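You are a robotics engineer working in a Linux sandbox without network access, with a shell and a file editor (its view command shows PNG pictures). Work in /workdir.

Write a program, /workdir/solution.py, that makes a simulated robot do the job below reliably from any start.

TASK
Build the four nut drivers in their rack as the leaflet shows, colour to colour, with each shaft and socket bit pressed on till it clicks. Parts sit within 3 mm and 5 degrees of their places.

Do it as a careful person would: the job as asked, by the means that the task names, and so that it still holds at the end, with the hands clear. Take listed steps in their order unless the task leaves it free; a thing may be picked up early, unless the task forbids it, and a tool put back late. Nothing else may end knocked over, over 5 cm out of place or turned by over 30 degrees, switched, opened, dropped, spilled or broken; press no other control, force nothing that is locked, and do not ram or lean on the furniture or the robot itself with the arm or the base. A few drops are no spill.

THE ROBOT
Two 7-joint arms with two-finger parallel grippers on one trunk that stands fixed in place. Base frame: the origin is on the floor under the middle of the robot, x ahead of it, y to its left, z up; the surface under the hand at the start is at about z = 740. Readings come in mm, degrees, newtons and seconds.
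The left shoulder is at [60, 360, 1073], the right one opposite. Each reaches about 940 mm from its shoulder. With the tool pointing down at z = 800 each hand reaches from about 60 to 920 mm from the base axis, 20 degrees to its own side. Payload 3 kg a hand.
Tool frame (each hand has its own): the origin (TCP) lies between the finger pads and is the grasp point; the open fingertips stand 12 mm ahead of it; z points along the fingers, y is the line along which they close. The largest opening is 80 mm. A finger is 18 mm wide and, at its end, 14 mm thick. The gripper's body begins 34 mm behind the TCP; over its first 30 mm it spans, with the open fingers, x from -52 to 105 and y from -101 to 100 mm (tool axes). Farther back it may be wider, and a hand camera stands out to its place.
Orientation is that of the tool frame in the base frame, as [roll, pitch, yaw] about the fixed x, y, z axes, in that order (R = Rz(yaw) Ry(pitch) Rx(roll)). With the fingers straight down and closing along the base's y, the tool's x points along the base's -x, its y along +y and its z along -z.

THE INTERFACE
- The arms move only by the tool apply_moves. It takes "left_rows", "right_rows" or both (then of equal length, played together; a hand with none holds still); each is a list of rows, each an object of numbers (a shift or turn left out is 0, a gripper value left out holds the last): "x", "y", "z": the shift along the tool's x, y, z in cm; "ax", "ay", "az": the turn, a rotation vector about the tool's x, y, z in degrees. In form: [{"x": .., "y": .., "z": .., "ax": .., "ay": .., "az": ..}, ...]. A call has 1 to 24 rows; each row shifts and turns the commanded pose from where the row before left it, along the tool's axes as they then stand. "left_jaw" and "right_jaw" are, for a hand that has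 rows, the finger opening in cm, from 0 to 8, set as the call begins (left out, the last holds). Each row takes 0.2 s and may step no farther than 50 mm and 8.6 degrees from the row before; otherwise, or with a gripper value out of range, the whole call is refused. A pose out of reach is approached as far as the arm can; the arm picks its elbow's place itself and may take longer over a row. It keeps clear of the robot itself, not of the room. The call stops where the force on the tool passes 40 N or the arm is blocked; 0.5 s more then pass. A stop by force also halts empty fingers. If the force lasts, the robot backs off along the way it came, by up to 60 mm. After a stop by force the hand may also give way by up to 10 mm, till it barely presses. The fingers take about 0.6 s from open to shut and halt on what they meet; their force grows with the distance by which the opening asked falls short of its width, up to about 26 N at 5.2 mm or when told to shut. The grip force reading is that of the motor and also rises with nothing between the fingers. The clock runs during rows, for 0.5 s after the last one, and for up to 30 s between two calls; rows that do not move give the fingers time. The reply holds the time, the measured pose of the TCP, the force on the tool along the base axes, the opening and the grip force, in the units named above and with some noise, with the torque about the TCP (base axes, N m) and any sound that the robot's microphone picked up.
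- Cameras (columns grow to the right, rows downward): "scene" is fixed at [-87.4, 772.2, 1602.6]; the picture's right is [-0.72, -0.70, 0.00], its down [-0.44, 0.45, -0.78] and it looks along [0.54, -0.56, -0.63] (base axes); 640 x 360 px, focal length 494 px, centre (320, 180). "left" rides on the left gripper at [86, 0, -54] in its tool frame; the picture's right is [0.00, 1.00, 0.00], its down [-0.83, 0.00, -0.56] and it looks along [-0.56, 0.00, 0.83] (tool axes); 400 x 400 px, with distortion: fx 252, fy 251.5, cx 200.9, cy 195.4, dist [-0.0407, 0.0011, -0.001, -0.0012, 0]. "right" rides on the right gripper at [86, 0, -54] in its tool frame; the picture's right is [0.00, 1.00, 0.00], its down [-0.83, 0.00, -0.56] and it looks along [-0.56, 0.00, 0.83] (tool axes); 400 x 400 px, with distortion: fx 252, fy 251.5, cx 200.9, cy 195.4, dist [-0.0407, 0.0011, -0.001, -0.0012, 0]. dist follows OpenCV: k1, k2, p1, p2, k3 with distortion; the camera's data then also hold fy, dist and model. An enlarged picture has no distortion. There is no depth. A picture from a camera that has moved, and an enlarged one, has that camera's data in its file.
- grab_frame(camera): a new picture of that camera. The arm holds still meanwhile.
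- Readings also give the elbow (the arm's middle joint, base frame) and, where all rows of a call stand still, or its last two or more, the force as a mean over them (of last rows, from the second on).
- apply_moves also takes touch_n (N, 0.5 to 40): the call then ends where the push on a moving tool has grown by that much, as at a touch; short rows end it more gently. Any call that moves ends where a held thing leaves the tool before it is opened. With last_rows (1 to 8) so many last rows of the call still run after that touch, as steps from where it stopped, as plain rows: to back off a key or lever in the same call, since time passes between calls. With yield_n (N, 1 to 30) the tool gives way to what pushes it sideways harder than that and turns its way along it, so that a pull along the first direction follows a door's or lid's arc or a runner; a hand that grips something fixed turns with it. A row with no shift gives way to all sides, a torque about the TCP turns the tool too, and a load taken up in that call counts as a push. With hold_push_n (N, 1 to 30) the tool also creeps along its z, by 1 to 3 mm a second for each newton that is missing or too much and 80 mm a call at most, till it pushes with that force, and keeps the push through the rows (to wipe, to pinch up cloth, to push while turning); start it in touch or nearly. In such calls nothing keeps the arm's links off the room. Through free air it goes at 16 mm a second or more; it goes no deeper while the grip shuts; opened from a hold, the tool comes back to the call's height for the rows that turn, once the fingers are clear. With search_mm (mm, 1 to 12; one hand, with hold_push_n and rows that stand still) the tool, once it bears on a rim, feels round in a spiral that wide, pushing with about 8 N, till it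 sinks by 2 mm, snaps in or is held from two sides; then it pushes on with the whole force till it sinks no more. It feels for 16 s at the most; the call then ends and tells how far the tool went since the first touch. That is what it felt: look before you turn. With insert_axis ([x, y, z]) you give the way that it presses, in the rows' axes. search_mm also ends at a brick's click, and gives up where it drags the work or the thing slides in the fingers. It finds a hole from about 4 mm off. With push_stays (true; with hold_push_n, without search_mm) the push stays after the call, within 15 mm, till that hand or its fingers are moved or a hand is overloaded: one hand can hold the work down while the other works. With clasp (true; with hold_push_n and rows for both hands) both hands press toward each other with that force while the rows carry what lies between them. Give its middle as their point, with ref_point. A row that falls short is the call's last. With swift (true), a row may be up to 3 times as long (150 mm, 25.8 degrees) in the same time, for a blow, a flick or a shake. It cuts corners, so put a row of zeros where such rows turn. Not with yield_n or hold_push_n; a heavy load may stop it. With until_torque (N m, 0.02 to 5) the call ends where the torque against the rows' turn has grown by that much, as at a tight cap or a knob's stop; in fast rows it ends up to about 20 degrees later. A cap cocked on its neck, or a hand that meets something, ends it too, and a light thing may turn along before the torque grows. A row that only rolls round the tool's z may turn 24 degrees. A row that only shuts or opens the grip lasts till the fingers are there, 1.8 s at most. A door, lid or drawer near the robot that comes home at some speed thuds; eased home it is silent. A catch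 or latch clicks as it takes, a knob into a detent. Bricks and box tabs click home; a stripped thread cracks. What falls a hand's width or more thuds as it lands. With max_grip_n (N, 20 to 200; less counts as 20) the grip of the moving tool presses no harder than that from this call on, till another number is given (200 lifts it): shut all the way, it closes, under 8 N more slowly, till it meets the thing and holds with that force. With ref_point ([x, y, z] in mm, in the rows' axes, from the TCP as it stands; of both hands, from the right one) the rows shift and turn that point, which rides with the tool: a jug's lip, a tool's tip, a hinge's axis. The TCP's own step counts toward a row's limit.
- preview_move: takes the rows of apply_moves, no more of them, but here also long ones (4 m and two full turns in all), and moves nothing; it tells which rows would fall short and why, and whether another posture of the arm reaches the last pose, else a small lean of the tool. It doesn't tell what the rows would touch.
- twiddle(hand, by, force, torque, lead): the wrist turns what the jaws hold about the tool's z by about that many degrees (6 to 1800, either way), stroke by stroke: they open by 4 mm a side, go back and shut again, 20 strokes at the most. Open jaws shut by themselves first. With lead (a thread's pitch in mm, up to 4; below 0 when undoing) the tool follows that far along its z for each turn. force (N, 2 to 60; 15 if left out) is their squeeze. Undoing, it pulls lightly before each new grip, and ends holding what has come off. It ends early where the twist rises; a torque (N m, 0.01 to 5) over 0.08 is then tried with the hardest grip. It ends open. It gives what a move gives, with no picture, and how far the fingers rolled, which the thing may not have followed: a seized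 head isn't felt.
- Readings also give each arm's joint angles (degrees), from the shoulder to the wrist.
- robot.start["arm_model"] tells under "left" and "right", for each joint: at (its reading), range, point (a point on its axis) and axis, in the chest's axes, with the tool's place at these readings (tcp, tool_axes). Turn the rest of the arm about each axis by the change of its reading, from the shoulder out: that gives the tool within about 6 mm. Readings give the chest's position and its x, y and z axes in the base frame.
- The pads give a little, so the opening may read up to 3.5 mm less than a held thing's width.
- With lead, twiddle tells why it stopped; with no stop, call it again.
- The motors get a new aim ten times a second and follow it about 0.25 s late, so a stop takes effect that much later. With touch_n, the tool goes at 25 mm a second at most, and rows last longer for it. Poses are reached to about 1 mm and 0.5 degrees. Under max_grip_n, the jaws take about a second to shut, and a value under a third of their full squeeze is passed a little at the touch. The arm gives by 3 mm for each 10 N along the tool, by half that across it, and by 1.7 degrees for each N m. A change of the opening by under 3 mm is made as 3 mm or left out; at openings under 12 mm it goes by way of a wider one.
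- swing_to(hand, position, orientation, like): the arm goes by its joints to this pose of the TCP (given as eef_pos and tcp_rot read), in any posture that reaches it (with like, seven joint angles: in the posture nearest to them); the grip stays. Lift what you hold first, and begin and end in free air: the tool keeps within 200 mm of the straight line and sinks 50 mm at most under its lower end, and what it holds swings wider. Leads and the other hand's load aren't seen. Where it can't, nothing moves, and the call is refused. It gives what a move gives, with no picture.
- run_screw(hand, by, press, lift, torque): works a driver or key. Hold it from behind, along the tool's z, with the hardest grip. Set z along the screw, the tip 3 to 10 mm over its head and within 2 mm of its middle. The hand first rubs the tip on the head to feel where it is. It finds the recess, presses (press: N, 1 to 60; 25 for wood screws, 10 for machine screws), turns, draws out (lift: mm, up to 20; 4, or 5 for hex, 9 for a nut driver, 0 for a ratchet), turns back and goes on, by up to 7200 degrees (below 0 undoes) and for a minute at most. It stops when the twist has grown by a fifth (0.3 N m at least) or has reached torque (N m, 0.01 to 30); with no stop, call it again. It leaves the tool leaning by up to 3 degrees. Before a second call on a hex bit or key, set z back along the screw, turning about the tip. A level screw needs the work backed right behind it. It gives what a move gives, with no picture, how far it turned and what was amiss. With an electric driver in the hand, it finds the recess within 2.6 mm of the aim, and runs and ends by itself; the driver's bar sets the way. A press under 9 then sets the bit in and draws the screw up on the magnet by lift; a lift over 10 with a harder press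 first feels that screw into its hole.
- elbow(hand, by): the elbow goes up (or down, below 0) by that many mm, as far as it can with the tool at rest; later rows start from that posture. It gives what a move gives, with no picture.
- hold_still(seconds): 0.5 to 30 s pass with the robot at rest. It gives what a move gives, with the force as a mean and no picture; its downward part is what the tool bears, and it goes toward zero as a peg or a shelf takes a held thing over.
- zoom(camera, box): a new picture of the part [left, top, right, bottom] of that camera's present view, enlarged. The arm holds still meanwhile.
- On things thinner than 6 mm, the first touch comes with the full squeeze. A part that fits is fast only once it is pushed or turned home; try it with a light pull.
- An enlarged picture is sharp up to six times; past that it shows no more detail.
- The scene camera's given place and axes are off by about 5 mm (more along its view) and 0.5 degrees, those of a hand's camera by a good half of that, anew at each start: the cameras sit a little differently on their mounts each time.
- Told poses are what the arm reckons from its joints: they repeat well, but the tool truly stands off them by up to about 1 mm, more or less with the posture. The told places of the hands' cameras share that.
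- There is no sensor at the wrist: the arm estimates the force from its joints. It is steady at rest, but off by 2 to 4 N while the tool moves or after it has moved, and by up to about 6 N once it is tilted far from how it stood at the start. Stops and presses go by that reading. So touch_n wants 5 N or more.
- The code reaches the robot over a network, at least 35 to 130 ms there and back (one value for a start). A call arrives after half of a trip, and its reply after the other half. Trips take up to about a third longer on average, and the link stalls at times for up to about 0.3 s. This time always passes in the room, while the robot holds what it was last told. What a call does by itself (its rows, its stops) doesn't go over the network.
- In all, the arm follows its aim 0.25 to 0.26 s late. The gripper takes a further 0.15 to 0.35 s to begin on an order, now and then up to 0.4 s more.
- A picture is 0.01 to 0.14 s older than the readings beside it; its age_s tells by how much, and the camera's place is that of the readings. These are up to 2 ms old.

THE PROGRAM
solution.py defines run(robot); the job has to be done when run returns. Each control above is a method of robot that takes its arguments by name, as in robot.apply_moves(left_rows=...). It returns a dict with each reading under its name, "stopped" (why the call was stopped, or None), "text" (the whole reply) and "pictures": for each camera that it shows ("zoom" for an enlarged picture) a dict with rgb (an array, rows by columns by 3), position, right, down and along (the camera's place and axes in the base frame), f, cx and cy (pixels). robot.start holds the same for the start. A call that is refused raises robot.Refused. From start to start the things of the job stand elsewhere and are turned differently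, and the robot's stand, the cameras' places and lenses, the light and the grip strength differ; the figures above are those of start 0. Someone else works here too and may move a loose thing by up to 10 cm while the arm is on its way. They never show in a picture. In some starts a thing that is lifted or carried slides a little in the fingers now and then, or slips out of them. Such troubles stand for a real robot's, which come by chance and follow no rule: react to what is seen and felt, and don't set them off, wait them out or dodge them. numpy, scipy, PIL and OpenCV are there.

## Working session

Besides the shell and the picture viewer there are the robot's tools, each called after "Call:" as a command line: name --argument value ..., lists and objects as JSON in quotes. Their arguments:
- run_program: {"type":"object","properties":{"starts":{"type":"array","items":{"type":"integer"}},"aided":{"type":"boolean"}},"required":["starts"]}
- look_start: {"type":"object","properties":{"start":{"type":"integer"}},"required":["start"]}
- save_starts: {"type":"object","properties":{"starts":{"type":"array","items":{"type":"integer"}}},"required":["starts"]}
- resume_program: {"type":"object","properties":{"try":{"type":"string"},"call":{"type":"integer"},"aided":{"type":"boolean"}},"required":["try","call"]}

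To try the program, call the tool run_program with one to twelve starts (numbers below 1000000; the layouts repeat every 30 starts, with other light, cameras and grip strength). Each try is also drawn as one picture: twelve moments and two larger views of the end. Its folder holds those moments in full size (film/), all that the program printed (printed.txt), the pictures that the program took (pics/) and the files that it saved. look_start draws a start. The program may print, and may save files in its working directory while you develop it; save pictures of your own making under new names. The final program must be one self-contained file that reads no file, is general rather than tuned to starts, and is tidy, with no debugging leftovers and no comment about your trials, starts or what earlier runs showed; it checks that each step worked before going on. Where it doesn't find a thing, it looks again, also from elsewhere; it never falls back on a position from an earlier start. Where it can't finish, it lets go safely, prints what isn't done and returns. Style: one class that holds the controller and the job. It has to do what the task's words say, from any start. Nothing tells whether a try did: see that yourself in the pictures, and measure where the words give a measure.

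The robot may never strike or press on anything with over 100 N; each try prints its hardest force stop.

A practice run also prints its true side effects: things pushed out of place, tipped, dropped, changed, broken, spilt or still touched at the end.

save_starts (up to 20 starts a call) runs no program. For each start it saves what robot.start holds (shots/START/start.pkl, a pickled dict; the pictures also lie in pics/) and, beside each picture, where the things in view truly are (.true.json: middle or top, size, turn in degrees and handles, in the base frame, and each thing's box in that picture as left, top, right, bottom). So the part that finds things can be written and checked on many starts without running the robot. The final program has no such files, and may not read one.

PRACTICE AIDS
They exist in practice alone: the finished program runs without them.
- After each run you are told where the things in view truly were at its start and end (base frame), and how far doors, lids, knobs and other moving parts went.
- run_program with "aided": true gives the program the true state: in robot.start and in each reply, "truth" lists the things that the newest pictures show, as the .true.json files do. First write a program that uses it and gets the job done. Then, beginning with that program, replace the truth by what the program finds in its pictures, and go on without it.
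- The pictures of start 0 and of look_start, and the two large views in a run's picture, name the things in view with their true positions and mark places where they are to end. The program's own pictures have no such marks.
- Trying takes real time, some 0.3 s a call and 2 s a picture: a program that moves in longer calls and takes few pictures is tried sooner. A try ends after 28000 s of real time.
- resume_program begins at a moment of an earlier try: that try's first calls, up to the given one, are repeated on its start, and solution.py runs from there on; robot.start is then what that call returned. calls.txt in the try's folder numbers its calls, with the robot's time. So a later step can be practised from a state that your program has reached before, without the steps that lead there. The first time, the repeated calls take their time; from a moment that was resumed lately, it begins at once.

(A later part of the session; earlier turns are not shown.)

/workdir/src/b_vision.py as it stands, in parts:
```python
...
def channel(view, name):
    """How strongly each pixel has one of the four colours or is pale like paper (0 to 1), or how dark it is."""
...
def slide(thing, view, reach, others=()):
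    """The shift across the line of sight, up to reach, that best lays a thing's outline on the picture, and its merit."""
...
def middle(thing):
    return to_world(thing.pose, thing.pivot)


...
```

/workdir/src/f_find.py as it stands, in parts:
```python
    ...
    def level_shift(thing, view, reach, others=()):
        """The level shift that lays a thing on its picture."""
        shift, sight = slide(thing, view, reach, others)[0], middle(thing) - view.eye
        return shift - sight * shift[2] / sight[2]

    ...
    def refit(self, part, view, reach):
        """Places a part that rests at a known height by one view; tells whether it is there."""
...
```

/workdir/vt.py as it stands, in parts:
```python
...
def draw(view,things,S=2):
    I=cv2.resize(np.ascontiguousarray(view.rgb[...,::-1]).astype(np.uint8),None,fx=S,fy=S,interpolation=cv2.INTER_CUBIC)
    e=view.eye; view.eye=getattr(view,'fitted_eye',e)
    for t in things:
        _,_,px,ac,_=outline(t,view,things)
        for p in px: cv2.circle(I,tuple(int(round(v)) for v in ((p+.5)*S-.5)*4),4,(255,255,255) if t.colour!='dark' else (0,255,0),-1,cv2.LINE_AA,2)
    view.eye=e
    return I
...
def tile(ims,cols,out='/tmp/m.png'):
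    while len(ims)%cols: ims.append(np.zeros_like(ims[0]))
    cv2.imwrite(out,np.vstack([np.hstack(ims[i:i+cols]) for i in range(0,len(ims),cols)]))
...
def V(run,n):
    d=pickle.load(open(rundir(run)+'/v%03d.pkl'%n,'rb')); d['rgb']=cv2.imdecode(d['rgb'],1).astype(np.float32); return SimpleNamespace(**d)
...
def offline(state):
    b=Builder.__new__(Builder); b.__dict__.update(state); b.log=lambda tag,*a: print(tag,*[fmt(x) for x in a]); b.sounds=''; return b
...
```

```bash
cd /workdir; cat vt.py; cat src/b_vision.py src/c_arm.py
```

```text
import json,time,pickle,glob
for _f in sorted(glob.glob('/workdir/src/*.py')): pass
exec(''.join(open(_f).read() for _f in sorted(glob.glob('/workdir/src/*.py')))+open('/workdir/dev.py').read())
np.set_printoptions(precision=2,suppress=True,linewidth=170)
def draw(view,things,S=2):
    I=cv2.resize(np.ascontiguousarray(view.rgb[...,::-1]).astype(np.uint8),None,fx=S,fy=S,interpolation=cv2.INTER_CUBIC)
    e=view.eye; view.eye=getattr(view,'fitted_eye',e)
    for t in things:
        _,_,px,ac,_=outline(t,view,things)
        for p in px: cv2.circle(I,tuple(int(round(v)) for v in ((p+.5)*S-.5)*4),4,(255,255,255) if t.colour!='dark' else (0,255,0),-1,cv2.LINE_AA,2)
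    view.eye=e
    return I
def wire(I,view,S,col=(255,0,255),k=1):
    sg=np.column_stack(grid(*[(-1,1)]*3))
    for s in S:
        c=s[0]+sg*s[1]@s[2:]
        if ((c-view.eye)@view.axes[2]).min()<10: continue
        p=(project(view,c)*k).round().astype(int)
        for i in range(8):
            for b in (1,2,4):
                if not i&b: cv2.line(I,tuple(map(int,p[i])),tuple(map(int,p[i|b])),col,1,cv2.LINE_AA)
    return I
def tile(ims,cols,out='/tmp/m.png'):
    while len(ims)%cols: ims.append(np.zeros_like(ims[0]))
    cv2.imwrite(out,np.vstack([np.hstack(ims[i:i+cols]) for i in range(0,len(ims),cols)]))
def rundir(run):
    r,_,st=str(run).partition('.'); return glob.glob('/workdir/runs/%03d_start%s'%(int(r),st or '*'))[0]
def V(run,n):
    d=pickle.load(open(rundir(run)+'/v%03d.pkl'%n,'rb')); d['rgb']=cv2.imdecode(d['rgb'],1).astype(np.float32); return SimpleNamespace(**d)
def bgr(v): return np.ascontiguousarray(v.rgb[...,::-1]).astype(np.uint8)
def offline(state):
    b=Builder.__new__(Builder); b.__dict__.update(state); b.log=lambda tag,*a: print(tag,*[fmt(x) for x in a]); b.sounds=''; return b
def label(I,t):
    cv2.putText(I,str(t),(4,16),0,.55,(0,0,0),3); cv2.putText(I,str(t),(4,16),0,.55,(255,255,255),1); return I
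if __name__=='__main__':
    import sys
    run=sys.argv[1]; cols=int(sys.argv[2]); ns=[]
    for a in sys.argv[3:]:
        ns+=list(range(int(a.split('-')[0]),int(a.split('-')[-1])+1))
    tile([label(bgr(V(run,n)),'%d %s'%(n,V(run,n).hand)) for n in ns],cols)


# ---------------------------------------------------------------- pictures

def project(view, points):
    local = (points - view.eye) @ view.axes.T
    return view.f * local[..., :2] / np.maximum(local[..., 2:], 1) + view.centre


def rays(view, pixels):
    flat = (np.asarray(pixels, float) - view.centre) / view.f
    return unit(np.concatenate([flat, np.ones_like(flat[..., :1])], -1) @ view.axes)


def in_picture(pixels, rim=3):
    return ((pixels > rim) & (pixels < 399 - rim)).all(-1)


def sample(image, pixels):
    flat = pixels.reshape(len(pixels), -1, 2).astype(np.float32)
    values = cv2.remap(image, flat, None, cv2.INTER_LINEAR, borderMode=cv2.BORDER_REPLICATE)
    return values.reshape(pixels.shape[:-1] + image.shape[2:])


def channel(view, name):
    """How strongly each pixel has one of the four colours or is pale like paper (0 to 1), or how dark it is."""
    if name not in view.channels:
        r, g, b = cv2.split(cv2.GaussianBlur(view.rgb, (0, 0), .7))
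        total = r + g + b + 15
        u, v = (r - g) / total, (b - g) / total
        value = {'red': lambda: np.minimum(u + v - .03, u - .05) / .33,
                 'yellow': lambda: np.minimum(-v - .08 - .25 * u, 3 * u + .15) / .22,
                 'green': lambda: np.minimum(.02 - u, -2 * v) / .27,
                 'blue': lambda: (v + .02) / .2,
                 'pale': lambda: np.minimum(1 - abs(u) / .15, total / 300),
                 'dark': lambda: 1 - np.log(total / 15) / 4}[name]()
        view.channels[name] = 4 * value if name == 'dark' else np.clip(value, 0, 1)
    return view.channels[name]


def cast(shape, eye, directions):
    """Follows rays from an eye to a turned part (in its own frame): the distance, and whether the spot is coloured."""
    s0, s1, r0 = shape[:-1, 0], shape[1:, 0], shape[:-1, 1]
    slope = (shape[1:, 1] - r0) / (s1 - s0)
    rise, radius = directions[:, 2:], r0 + slope * (eye[2] - s0)
    a = (directions[:, :2] ** 2).sum(1, keepdims=True) - (slope * rise) ** 2
    b = directions[:, :2] @ eye[:2, None] - slope * rise * radius
    square = b * b - a * (eye[:2] @ eye[:2] - radius ** 2)
    t = (-b + np.sqrt(np.maximum(square, 0)) * np.array([-1, 1])[:, None, None]) / np.where(abs(a) < 1e-12, 1e-12, a)
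    height = eye[2] + t * rise
    t = np.where((square > 0) & (height >= s0) & (height <= s1) & (t > 0), t, np.inf).min(0)
    return t.min(1), np.isfinite(t.min(1)) & (shape[t.argmin(1), 2] > 0)


def hidden(view, points):
    """Whether one of the view's screens (the hands, the rack, the stand) stands before each point, or round it."""
    middles, halves, axes = view.screens[:, 0], view.screens[:, 1], view.screens[:, 2:]
    eye = np.einsum('nij,nj->ni', axes, view.eye - middles)
    step = np.einsum('nij,pj->pni', axes, points - view.eye) + 1e-9
    t0, t1 = (-halves - eye) / step, (halves - eye) / step
    enter, leave = np.minimum(t0, t1).max(2), np.maximum(t0, t1).min(2)
    return ((enter < leave) & (enter < 1) & (leave > 0)).any(1)


def turned_outline(shape, eye):
    """Where a turned part's colour ends as seen from the eye: points, normals that point out of the colour,
    and how far inside that edge is expected to show, since gloss washes the colour out along the flanks."""
    points, tangents, inset = [], [], []
    reach, bearing = np.hypot(eye[0], eye[1]), np.arctan2(eye[1], eye[0])
    for i, (s0, r0, coloured) in enumerate(shape[:-1]):
        if r0 > 0 and (coloured or shape[i - 1, 2]):
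            ring = circle(int(5 * r0) + 12)
            points.append(ring * r0 + s0 * EZ)
            tangents.append(np.cross(EZ, ring))
            inset += [0] * len(ring)
        s1, r1 = shape[i + 1, :2]
        slope = (r1 - r0) / (s1 - s0)
        cosine = (r0 + slope * (eye[2] - s0)) / max(reach, 1e-6)
        if coloured and s1 - s0 > 1 and abs(cosine) < 1:
            heights = np.arange(s0 + .5, s1, 1.)[:, None]
            for flank in bearing + np.arccos(cosine) * np.array([-1, 1]):
                out = np.array([np.cos(flank), np.sin(flank), 0])
                points.append(out * (r0 + slope * (heights - s0)) + heights * EZ)
                tangents.append(np.tile(EZ + slope * out, (len(heights), 1)))
                inset += [.025 * r0] * len(heights)
    points = np.vstack(points)
    normals = unit(np.cross(np.vstack(tangents), points - eye))
    _, coloured = cast(shape, eye, unit(np.vstack([points + .06 * normals, points - .06 * normals]) - eye))
    ahead, behind = coloured.reshape(2, -1)
    keep = ahead != behind
    return points[keep], np.where(behind[:, None], normals, -normals)[keep], np.array(inset)[keep]


def drawn_outline(points, tangents, outward, eye):
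    normals = unit(np.cross(tangents, points - eye))
    return points, normals * np.sign((normals * outward).sum(1, keepdims=True)), np.zeros(len(points))


def strokes(lines, eye):
    """The outline of straight edges, each given as (from, to, the direction that leaves the dark side)."""
    lines = np.array(lines, float)
    share = np.linspace(.15, .85, 10)[:, None]
    points = np.vstack([a + (b - a) * share for a, b, _ in lines])
    return drawn_outline(points, np.repeat(lines[:, 1] - lines[:, 0], 10, 0), np.repeat(lines[:, 2], 10, 0), eye)


def outline(thing, view, others=()):
    """The edges that a thing should show in a view: base-frame points and normals, pixels, pixel normals and insets."""
    eye = to_local(thing.pose, view.eye)
    if thing.kind == 'rack':
        ring = np.tile(circle(36), (len(thing.holes), 1))
        middles = np.repeat([(0, y, RACK_TOP) for y in thing.holes], 36, 0)
        points, normals, inset = drawn_outline(middles + HOLE_RADIUS * ring, np.cross(EZ, ring), ring, eye)
    elif thing.kind == 'lines':
        points, normals, inset = strokes(thing.lines, eye)
    else:
        points, normals, inset = turned_outline(thing.shape, eye)
    points, normals = to_world(thing.pose, points), normals @ thing.pose[1].T
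    pixels = project(view, points)
    keep = in_picture(pixels)
    if thing.kind != 'lines':
        keep &= ~hidden(view, points)
    for other in others:
        if other is not thing and other.shape is not None:
            for side in (-1.5, 1.5):
                sight = (points + side * normals - view.eye) @ other.pose[1]
                distance, coloured = cast(other.shape, to_local(other.pose, view.eye), unit(sight))
                keep &= (distance > np.linalg.norm(sight, axis=1)) & ~(coloured & (other.colour == thing.colour))
    return points[keep], normals[keep], pixels[keep], unit(normals[keep] @ view.axes[:2].T), inset[keep]


def scale(view, point):
    """Pixels for each mm at a point."""
    return view.f / max((point - view.eye) @ view.axes[2], 10)


def slide(thing, view, reach, others=()):
    """The shift across the line of sight, up to reach, that best lays a thing's outline on the picture, and its merit."""
    points, _, pixels, across, _ = outline(thing, view, others)
    if len(points) < 12:
        return np.zeros(3), 0.
    centre = points.mean(0)
    k = scale(view, centre)
    every = len(points) // 90 + 1
    pixels, across = pixels[::every], across[::every]
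    step = max(1., min(.5 * k, reach * k / 10), reach * k / 30)
    image = cv2.GaussianBlur(channel(view, thing.colour), (0, 0), step / 2)
    ticks = np.arange(-int(reach * k / step), int(reach * k / step) + 1) * step
    shifts = np.stack(np.meshgrid(ticks, ticks), -1).reshape(-1, 1, 2)
    gap = (step + 1) * across
    merit = np.clip(sample(image, pixels - gap + shifts) - sample(image, pixels + gap + shifts), -.6, .6).mean(1)
    best = (merit - .03 * (shifts[:, 0] ** 2).sum(1) / (reach * k) ** 2).argmax()
    sight = centre - view.eye
    return rays(view, project(view, centre) + shifts[best, 0]) * np.linalg.norm(sight) - sight, merit[best]


def find_edges(view, name, pixels, across, reach):
    """For each pixel, how far along its normal the channel drops most steeply, and by how much."""
    n = int(reach) + 4
    ticks = np.arange(-n, n + 1.)
    line = pixels[:, None] + ticks[:, None] * across[:, None]
    sideways = across[:, None, ::-1] * (1.5, -1.5)
    values = sum(sample(channel(view, name), line + k * sideways) for k in (-1, 0, 1)) / 3
    kernel = np.array([[.25, .4, .35, 0, -.35, -.4, -.25]], np.float32)
    drop = cv2.filter2D(values, -1, kernel)[:, 3:-3]
    ticks = ticks[3:-3]
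    best = (drop * np.exp(-.5 * (ticks / reach) ** 2))[:, 1:-1].argmax(1) + 1
    before, peak, after = (drop[np.arange(len(drop)), best + k] for k in (-1, 0, 1))
    bend = np.minimum(before - 2 * peak + after, -1e-4)
    return ticks[best] + np.clip(.5 * (before - after) / bend, -1, 1), peak


def fit(things, views, others=()):
    """Moves the things, within their doubts, till their outlines lie on the edges in the views.

    Each view may shift as a whole by its own doubt, so that things seen together are placed well relative to each other.
    Sets each thing's pose and, for each view, its match: the share of its outline that was found."""
    n, everything = len(things), list(things) + list(others)
    eyes = [view.eye for view in views]
    gloss = 6 * n + 3 * len(views)
    state = np.zeros(gloss + n * len(views))
    prior = np.eye(len(state))
    for i, thing in enumerate(things):
        axes, place, lean = thing.doubt
        prior[6 * i:6 * i + 3, 6 * i:6 * i + 3] = axes / np.square(place) @ axes.T
        prior[6 * i + 3:6 * i + 6, 6 * i + 3:6 * i + 6] = axes / np.radians(lean) ** 2 @ axes.T
    prior[6 * n:gloss, 6 * n:gloss] = np.diag(np.repeat([view.doubt ** -2. for view in views], 3))
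    starts = [thing.pose for thing in things]
    pivots = [middle(thing) for thing in things]
    for reach in (2, 2, 1.2, .8, .5, .5, .35, .35):
        normal, pull = prior.copy(), -prior @ state
        for (i, thing), (j, view) in itertools.product(enumerate(things), enumerate(views)):
            thing.match = thing.match if j else [0.] * len(views)
            points, normals, pixels, across, inset = outline(thing, view, everything)
            if len(points) < 12:
                thing.match[j] = None
                continue
            k = scale(view, points.mean(0))
            offset, drop = find_edges(view, thing.colour, pixels, across, max(3., reach * k))
            distance = np.linalg.norm(points - view.eye, axis=1)
            miss = (rays(view, pixels + offset[:, None] * across) * normals).sum(1) * distance
            miss += inset * (1 + state[gloss + j * n + i])
            noise = .06 + .4 / k
            weight = np.clip(drop / .3, 0, 1) ** 2 / (1 + (miss / max(noise, reach / 2.5)) ** 2) ** 2 / (6 * noise ** 2)
            rows = np.zeros((len(points), len(state)))
            rows[:, 6 * i:6 * i + 3] = normals
            rows[:, 6 * i + 3:6 * i + 6] = np.cross(points - pivots[i] - state[6 * i:6 * i + 3], normals)
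            rows[:, 6 * n + 3 * j:6 * n + 3 * j + 3] = -normals
            rows[:, gloss + j * n + i] = -inset
            normal += rows.T * weight @ rows
            pull += rows.T @ (weight * miss)
            thing.match[j] = float(np.mean((drop > .1) * np.exp(-.5 * (miss / (2.5 * noise)) ** 2)))
        state += np.linalg.solve(normal, pull)
        for i, thing in enumerate(things):
            R = Rotation.from_rotvec(state[6 * i + 3:6 * i + 6]).as_matrix() @ starts[i][1]
            thing.pose = pivots[i] + state[6 * i:6 * i + 3] - R @ thing.pivot, R
        for j, view in enumerate(views):
            view.eye = eyes[j] + state[6 * n + 3 * j:6 * n + 3 * j + 3]
    for view, eye in zip(views, eyes):
        view.fitted_eye, view.eye = view.eye, eye


def model(kind, colour, pose=None, doubt=None, **more):
    """A thing to fit. Its doubt is (axes, mm along each, degrees about each)."""
    shape = None if kind in ('rack', 'lines') else profile(kind, colour)
    more.setdefault('pivot', EZ * (SIZES[kind].middle if kind in SIZES else 90 if kind == 'driver' else 0))
    return SimpleNamespace(kind=kind, colour=colour, pose=pose, doubt=doubt, shape=shape, match=[], **more)


def middle(thing):
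    return to_world(thing.pose, thing.pivot)


def thickness(part):
    return 2 * part.shape[:, 1].max()


def ends(thing):
    return to_world(thing.pose, np.outer(thing.shape[[0, -1], 0], EZ))


def posed(thing, at, axis):
    """The pose that puts the middle of a part at a point, with its z along the axis."""
    R = frame(axis, np.cross(axis, EZ) + .01 * EY)
    return at - R @ thing.pivot, R


def quality(thing):
    """The mean match over the views that could show a thing."""
    return np.mean([match for match in thing.match if match is not None] or [0.])


def marks_at_top(part, views):
    """How much more a part's surface changes where its top and base differ than it would if it lay the other way round."""
    size, changes = SIZES[part.kind], np.zeros(2)
    heights, ring = np.linspace(*size.mark, 8)[:, None, None], circle(36)
    for view in views:
        facing = ring[ring @ unit(to_local(part.pose, view.eye) - part.pivot) > .45]
        radius = .9 * np.interp(size.middle * 2 - size.mark[0], *part.shape[:, :2].T)
        strips = [to_world(part.pose, radius * facing + h * EZ) for h in (heights, 2 * size.middle - heights)]
        if len(facing) and all(in_picture(project(view, s)).all() and hidden(view, s.reshape(-1, 3)).mean() < .2 for s in strips):
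            light = np.log(cv2.GaussianBlur(view.rgb, (0, 0), .8) + 15)
            changes += [abs(np.diff(sample(light, project(view, s)), axis=0)).mean() for s in strips]
    return (changes[0] - changes[1]) / (changes.sum() + 1e-6)


def lay_out(marks, views, near, spans):
    """The level pose within spans (x, y, yaw) of a point that best puts marks (channel, points, weight) on the views."""
    best = np.array([*near[:2], 0.])
    for spans, steps in ((spans, (7, 7, 3)), ((8, 8, 4), (1.5, 1.5, .5))):
        xs, ys, yaws = (b + step * np.arange(-(span // step), span // step + 1) for b, span, step in zip(best, spans, steps))
        x, y = grid(xs, ys)
        places = np.column_stack([x, y, np.full(len(x), near[2])])[:, None]
        merit = np.zeros((len(yaws), len(x)))
        for (i, yaw), view, (name, points, weight) in itertools.product(enumerate(yaws), views, marks):
            pixels = project(view, places + np.array(points) @ turn(EZ, yaw).T)
            merit[i] += weight * (sample(channel(view, name), pixels) * in_picture(pixels)).mean(1)
        i, k = np.unravel_index(merit.argmax(), merit.shape)
        best = np.array([x[k], y[k], yaws[i]])
    return (places[k, 0], turn(EZ, yaws[i])), merit.max()


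def blobs(view, colour, known):
    """The patches of a colour outside the known solids: each with its line of sight, long axis and angular size."""
    mask = (channel(view, colour) > .4).astype(np.uint8)
    signs = np.column_stack(grid(*[(-1, 1)] * 3))
    for solid in known:
        corners = solid[0] + signs * solid[1] @ solid[2:]
        if ((corners - view.eye) @ view.axes[2]).min() > 10:
            cv2.fillConvexPoly(mask, cv2.convexHull(project(view, corners).round().astype(np.int32)), 0)
    gap = int(3 * scale(view, view.eye + 250 * view.axes[2])) | 1
    count, labels = cv2.connectedComponents(cv2.morphologyEx(mask, cv2.MORPH_CLOSE, np.ones((gap, gap), np.uint8)))
    found = []
    for k in range(1, count):
        pixels = np.argwhere(labels == k)[:, ::-1]
        if len(pixels) > 8:
            spread, axes = np.linalg.eigh(np.cov(pixels.T))
            sight = rays(view, pixels.mean(0) + np.outer([0, 1], axes[:, 1]))
            shrink = (sight[0] @ view.axes[2]) ** 1.5 / view.f
            found.append(SimpleNamespace(eye=view.eye, sight=sight[0], along=unit(sight[1] - sight[0]),
                                         size=np.sqrt(12 * abs(spread)) * shrink))
    return found


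def at_height(blob, z):
    return blob.eye + blob.sight * (z - blob.eye[2]) / min(blob.sight[2], -.05)


def crossing(points, directions):
    """The point nearest to some lines."""
    across = np.eye(3) - directions[:, :, None] * directions[:, None]
    return np.linalg.solve(across.sum(0), np.einsum('nij,nj->i', across, points))


def squareness(bit, view, height):
    """How much more the edges on one end face of a bit run like a square's than like a hexagon's."""
    radius = BIT_RADIUS[bit.colour]
    x, y = np.meshgrid(*[np.arange(-radius, radius, .2)] * 2)
    face = sample(channel(view, 'dark'), project(view, to_world(bit.pose, np.stack([x, y, 0 * x + height], -1))))
    along_y, along_x = np.gradient(cv2.GaussianBlur(face, (0, 0), 1.2))
    slopes = (along_x + 1j * along_y)[np.hypot(x, y) < radius - 1.5]
    weight = np.minimum(abs(slopes), np.percentile(abs(slopes), 90)) ** 2 + 1e-12
    square, hexagon = (abs(weight @ np.exp(1j * corners * np.angle(slopes))) for corners in (4, 6))
    return (square - hexagon) / weight.sum()


# ---------------------------------------------------------------- arms

def arm_chain(start, hand):
    arm, chest = start['arm_model'][hand], np.array(start['chest position'], float)
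    axes = np.array(start['chest axes'], float)
    tool = Rotation.from_matrix((np.array(arm['tool_axes']) @ axes).T).as_matrix()
    joint_axes = unit(np.array(arm['axis']) @ axes)
    return SimpleNamespace(rest=np.radians(arm['at']), limits=np.radians(arm['range']), axes=joint_axes,
                           skews=np.array([np.cross(np.eye(3), a) for a in joint_axes]),
                           points=np.array(arm['point']) @ axes + chest, tool=(np.array(arm['tcp']) @ axes + chest, tool))


def forward(chain, q):
    """Tool positions and rotations, joint points and joint axes for rows of joint angles."""
    R, t, points, axes = np.tile(np.eye(3), (len(q), 1, 1)), np.zeros((len(q), 3)), [], []
    for a, point, axis, K in zip((q - chain.rest).T[..., None, None], chain.points, chain.axes, chain.skews):
        points.append(R @ point + t)
        axes.append(R @ axis)
        R = R @ (np.eye(3) + np.sin(a) * K + (1 - np.cos(a)) * (K @ K))
        t = points[-1] - R @ point
    return R @ chain.tool[0] + t, R @ chain.tool[1], np.stack(points, 1), np.stack(axes, 1)


def solve(chain, poses, q, rounds=32):
    """Joint angles near q for a stack of poses, and how many degrees they stay off their limits (-1: out of reach)."""
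    for k in range(rounds):
        at, R, points, axes = forward(chain, q)
        error = np.hstack([(poses[0] - at) / 300, np.radians(rotvec(poses[1] @ R.swapaxes(1, 2)))])
        J = np.concatenate([np.cross(axes, at[:, None] - points) / 300, axes], 2)
        pull = (chain.rest - q) * (.5 if k < rounds - 8 else 0) * (np.arange(7) < 6)
        left = error - np.einsum('nji,nj->ni', J, pull)
        step = pull + (J @ np.linalg.solve(J.swapaxes(1, 2) @ J + 1e-3 * np.eye(6), left[..., None]))[..., 0]
        step *= np.minimum(1, .4 / np.maximum(1e-9, abs(step).max(1, keepdims=True)))
        q = np.clip(q + step, *chain.limits.T)
    margin = np.degrees(np.minimum(q - chain.limits[:, 0], chain.limits[:, 1] - q)).min(1)
    return q, np.where(np.linalg.norm(error, axis=1) < .003, margin, -1)


def postures(chain, poses):
    """The best posture for each of a stack of poses, and its margin."""
    n = len(poses[0])
    q = np.tile(chain.rest, (3 * n, 1))
    q[:, 6] = np.tile(chain.limits[6].mean() + np.radians([-105, 0, 105]), n)
    q, margin = solve(chain, some(poses, np.arange(3 * n) // 3), q)
    best = 3 * np.arange(n) + margin.reshape(-1, 3).argmax(1)
    return q[best], margin[best]


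def forearms(chain, q):
    """The forearm and wrist in each posture, as sets of solids."""
    _, R, points, axes = forward(chain, q)
    wrist, hinge = points[:, 4], axes[:, 5]
    return np.concatenate([solids((wrist, frame(wrist - points[:, 3], hinge)), [((-60, -65, -450), (60, 130, 35))]),
                           solids((wrist, frame(R[..., 2], hinge)), [((-135, -55, -80), (50, 55, 50))])], 1)
```

```bash
cd /workdir; for s in 0 7 26; do echo == $s; grep SETBACK runs/023_start$s/log.txt | cut -d' ' -f4- | cut -c1-150 | sort | uniq -c | sort -rn; done; python vt.py 23.3 3 24,26,28,38,39,30
```

```text
== 0
     12 SETBACK: build the left hand was stopped: the arm fell short 
     10 SETBACK: build the right hand was stopped: the arm fell short 
      6 SETBACK: build the left hand was stopped: None 
      5 SETBACK: build the right arm refused: it found no way there; nothing moved 
      5 SETBACK: build the left arm refused: it found no way there; nothing moved 
      5 SETBACK: build its place does not look as it should 
      2 SETBACK: build it is not where it was 
      2 SETBACK: build it does not go in 
      1 SETBACK: park the left hand was stopped: the arm fell short 
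      1 SETBACK: empty_hands the left hand was stopped: None 
== 7
     16 SETBACK: build the right hand was stopped: the arm fell short 
      6 SETBACK: build the right arm refused: it found no way there; nothing moved 
      4 SETBACK: build the right hand was stopped: stopped in row 3 (right hand): the force on the tool passed its limit at 42 N (the readings are from after 
      3 SETBACK: build the left arm refused: it found no way there; nothing moved 
      2 SETBACK: build the right hand was stopped: stopped in row 4 (right hand): the force on the tool passed its limit at 45 N (the readings are from after 
      2 SETBACK: build the right hand was stopped: stopped in row 4 (right hand): the force on the tool passed its limit at 41 N (the readings are from after 
      2 SETBACK: build the right hand was stopped: stopped in row 4 (right hand): the force on the tool passed its limit at 40 N (the readings are from after 
      1 SETBACK: empty_hands the right hand was stopped: stopped in row 4 (right hand): the force on the tool passed its limit at 41 N (the readings are from 
      1 SETBACK: build the right hand was stopped: stopped in row 4 (right hand): the force on the tool passed its limit at 47 N (the readings are from after 
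      1 SETBACK: build the right hand was stopped: stopped in row 4 (right hand): the force on the tool passed its limit at 44 N (the readings are from after 
      1 SETBACK: build the right hand was stopped: stopped in row 4 (right hand): the force on the tool passed its limit at 42 N (the readings are from after 
      1 SETBACK: build the right hand was stopped: stopped in row 3 (right hand): the force on the tool passed its limit at 44 N (the readings are from after 
      1 SETBACK: build the right hand was stopped: stopped in row 3 (right hand): the force on the tool passed its limit at 43 N (the readings are from after 
      1 SETBACK: build the right hand was stopped: stopped in row 3 (right hand): the force on the tool passed its limit at 40 N (the readings are from after 
      1 SETBACK: build no hand gets at it 
      1 SETBACK: build it slipped out of the fingers 
== 26
     18 SETBACK: build the left arm refused: it found no way there; nothing moved 
      9 SETBACK: build the right arm refused: it found no way there; nothing moved 
      8 SETBACK: build its place does not look as it should 
      1 SETBACK: empty_hands the left hand was stopped: stopped in row 1 (left hand): the force on the tool passed its limit at 40 N (the readings are from af
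      1 SETBACK: build the left hand was stopped: the arm fell short 
      1 SETBACK: build it does not show between the fingers 
      1 SETBACK: build it does not go in Traceback (most recent call last):
  File "/workdir/vt.py", line 39, in <module>
    ns+=list(range(int(a.split('-')[0]),int(a.split('-')[-1])+1))
                   ~~~^^^^^^^^^^^^^^^^^
ValueError: invalid literal for int() with base 10: '24,26,28,38,39,30'
```

```bash
cd /workdir; python vt.py 23.3 3 24 26 28 38 39 30
```

```text
(no output)
```

View /tmp/m.png

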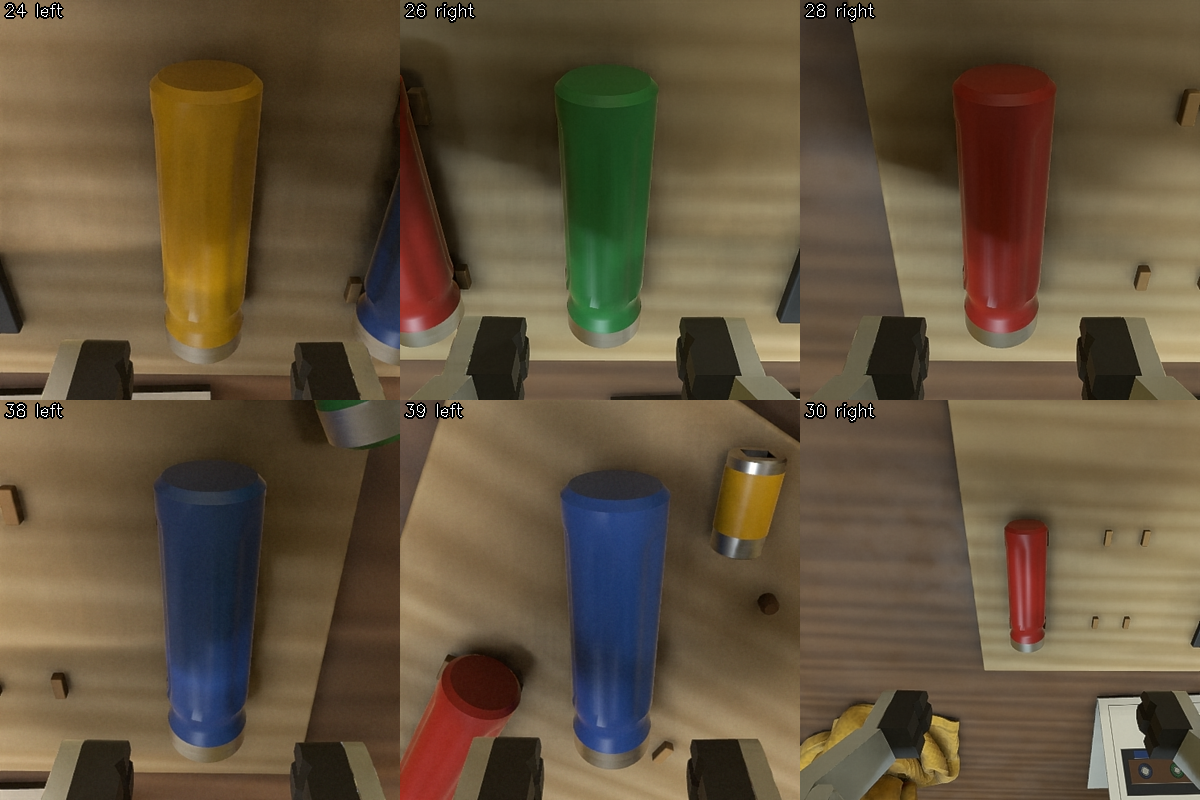

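```bash
cd /workdir; export OMP_NUM_THREADS=1; cat > /tmp/t.py <<'E'
import sys; sys.argv[0]='vt.py'
exec(open('/workdir/vt.py').read().split("if __name__=='__main__'")[0])
ims=[]
for n,c in ((28,'red'),(39,'blue'),(26,'green')):
    v=V('23.3',n); b=offline(v.world); p=b.parts['handle',c]
    print(middle(p), slide(p,v,12), b.level_shift(p,v,12))
    ims.append(draw(v,[p],1)); 
    ch=(channel(v,c)*255).astype(np.uint8); ims.append(cv2.cvtColor(ch,cv2.COLOR_GRAY2BGR))
    b.refit(p,v,12)
    ims.append(draw(v,[p],1))
tile(ims,3)
E
python /tmp/t.py
```

```text
[ 527.92 -345.93  761.89] (array([-7.04,  0.95, -4.76]), np.float32(0.30625948)) [-10.74   0.9    0.  ]
refit <red handle loose [ 515.96 -345.28  761.8 ] ax [ 1.   -0.    0.01] m [0.49]> ([ 481.92 -346.06  761.07] [  -0.1  -89.  -179.7])
[ 446.41 -319.7   762.  ] (array([-5.63, -2.69, -4.21]), np.float32(0.34065393)) [-8.44 -4.34  0.  ]
refit <blue handle loose [ 436.99 -324.7   761.9 ] ax [ 0.87  0.49 -0.01] m [0.49]> ([ 406.46 -342.49  762.  ] [-90.   45.  -60.3])
[ 527.68 -281.35  761.9 ] (array([-0.  ,  0.49,  0.  ]), np.float32(0.31207603)) [-0.    0.49  0.  ]
refit <green handle loose [ 530.27 -280.74  761.51] ax [ 1.   -0.   -0.01] m [0.88]> ([ 481.68 -281.34  761.13] [  0. -89. 180.])
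```

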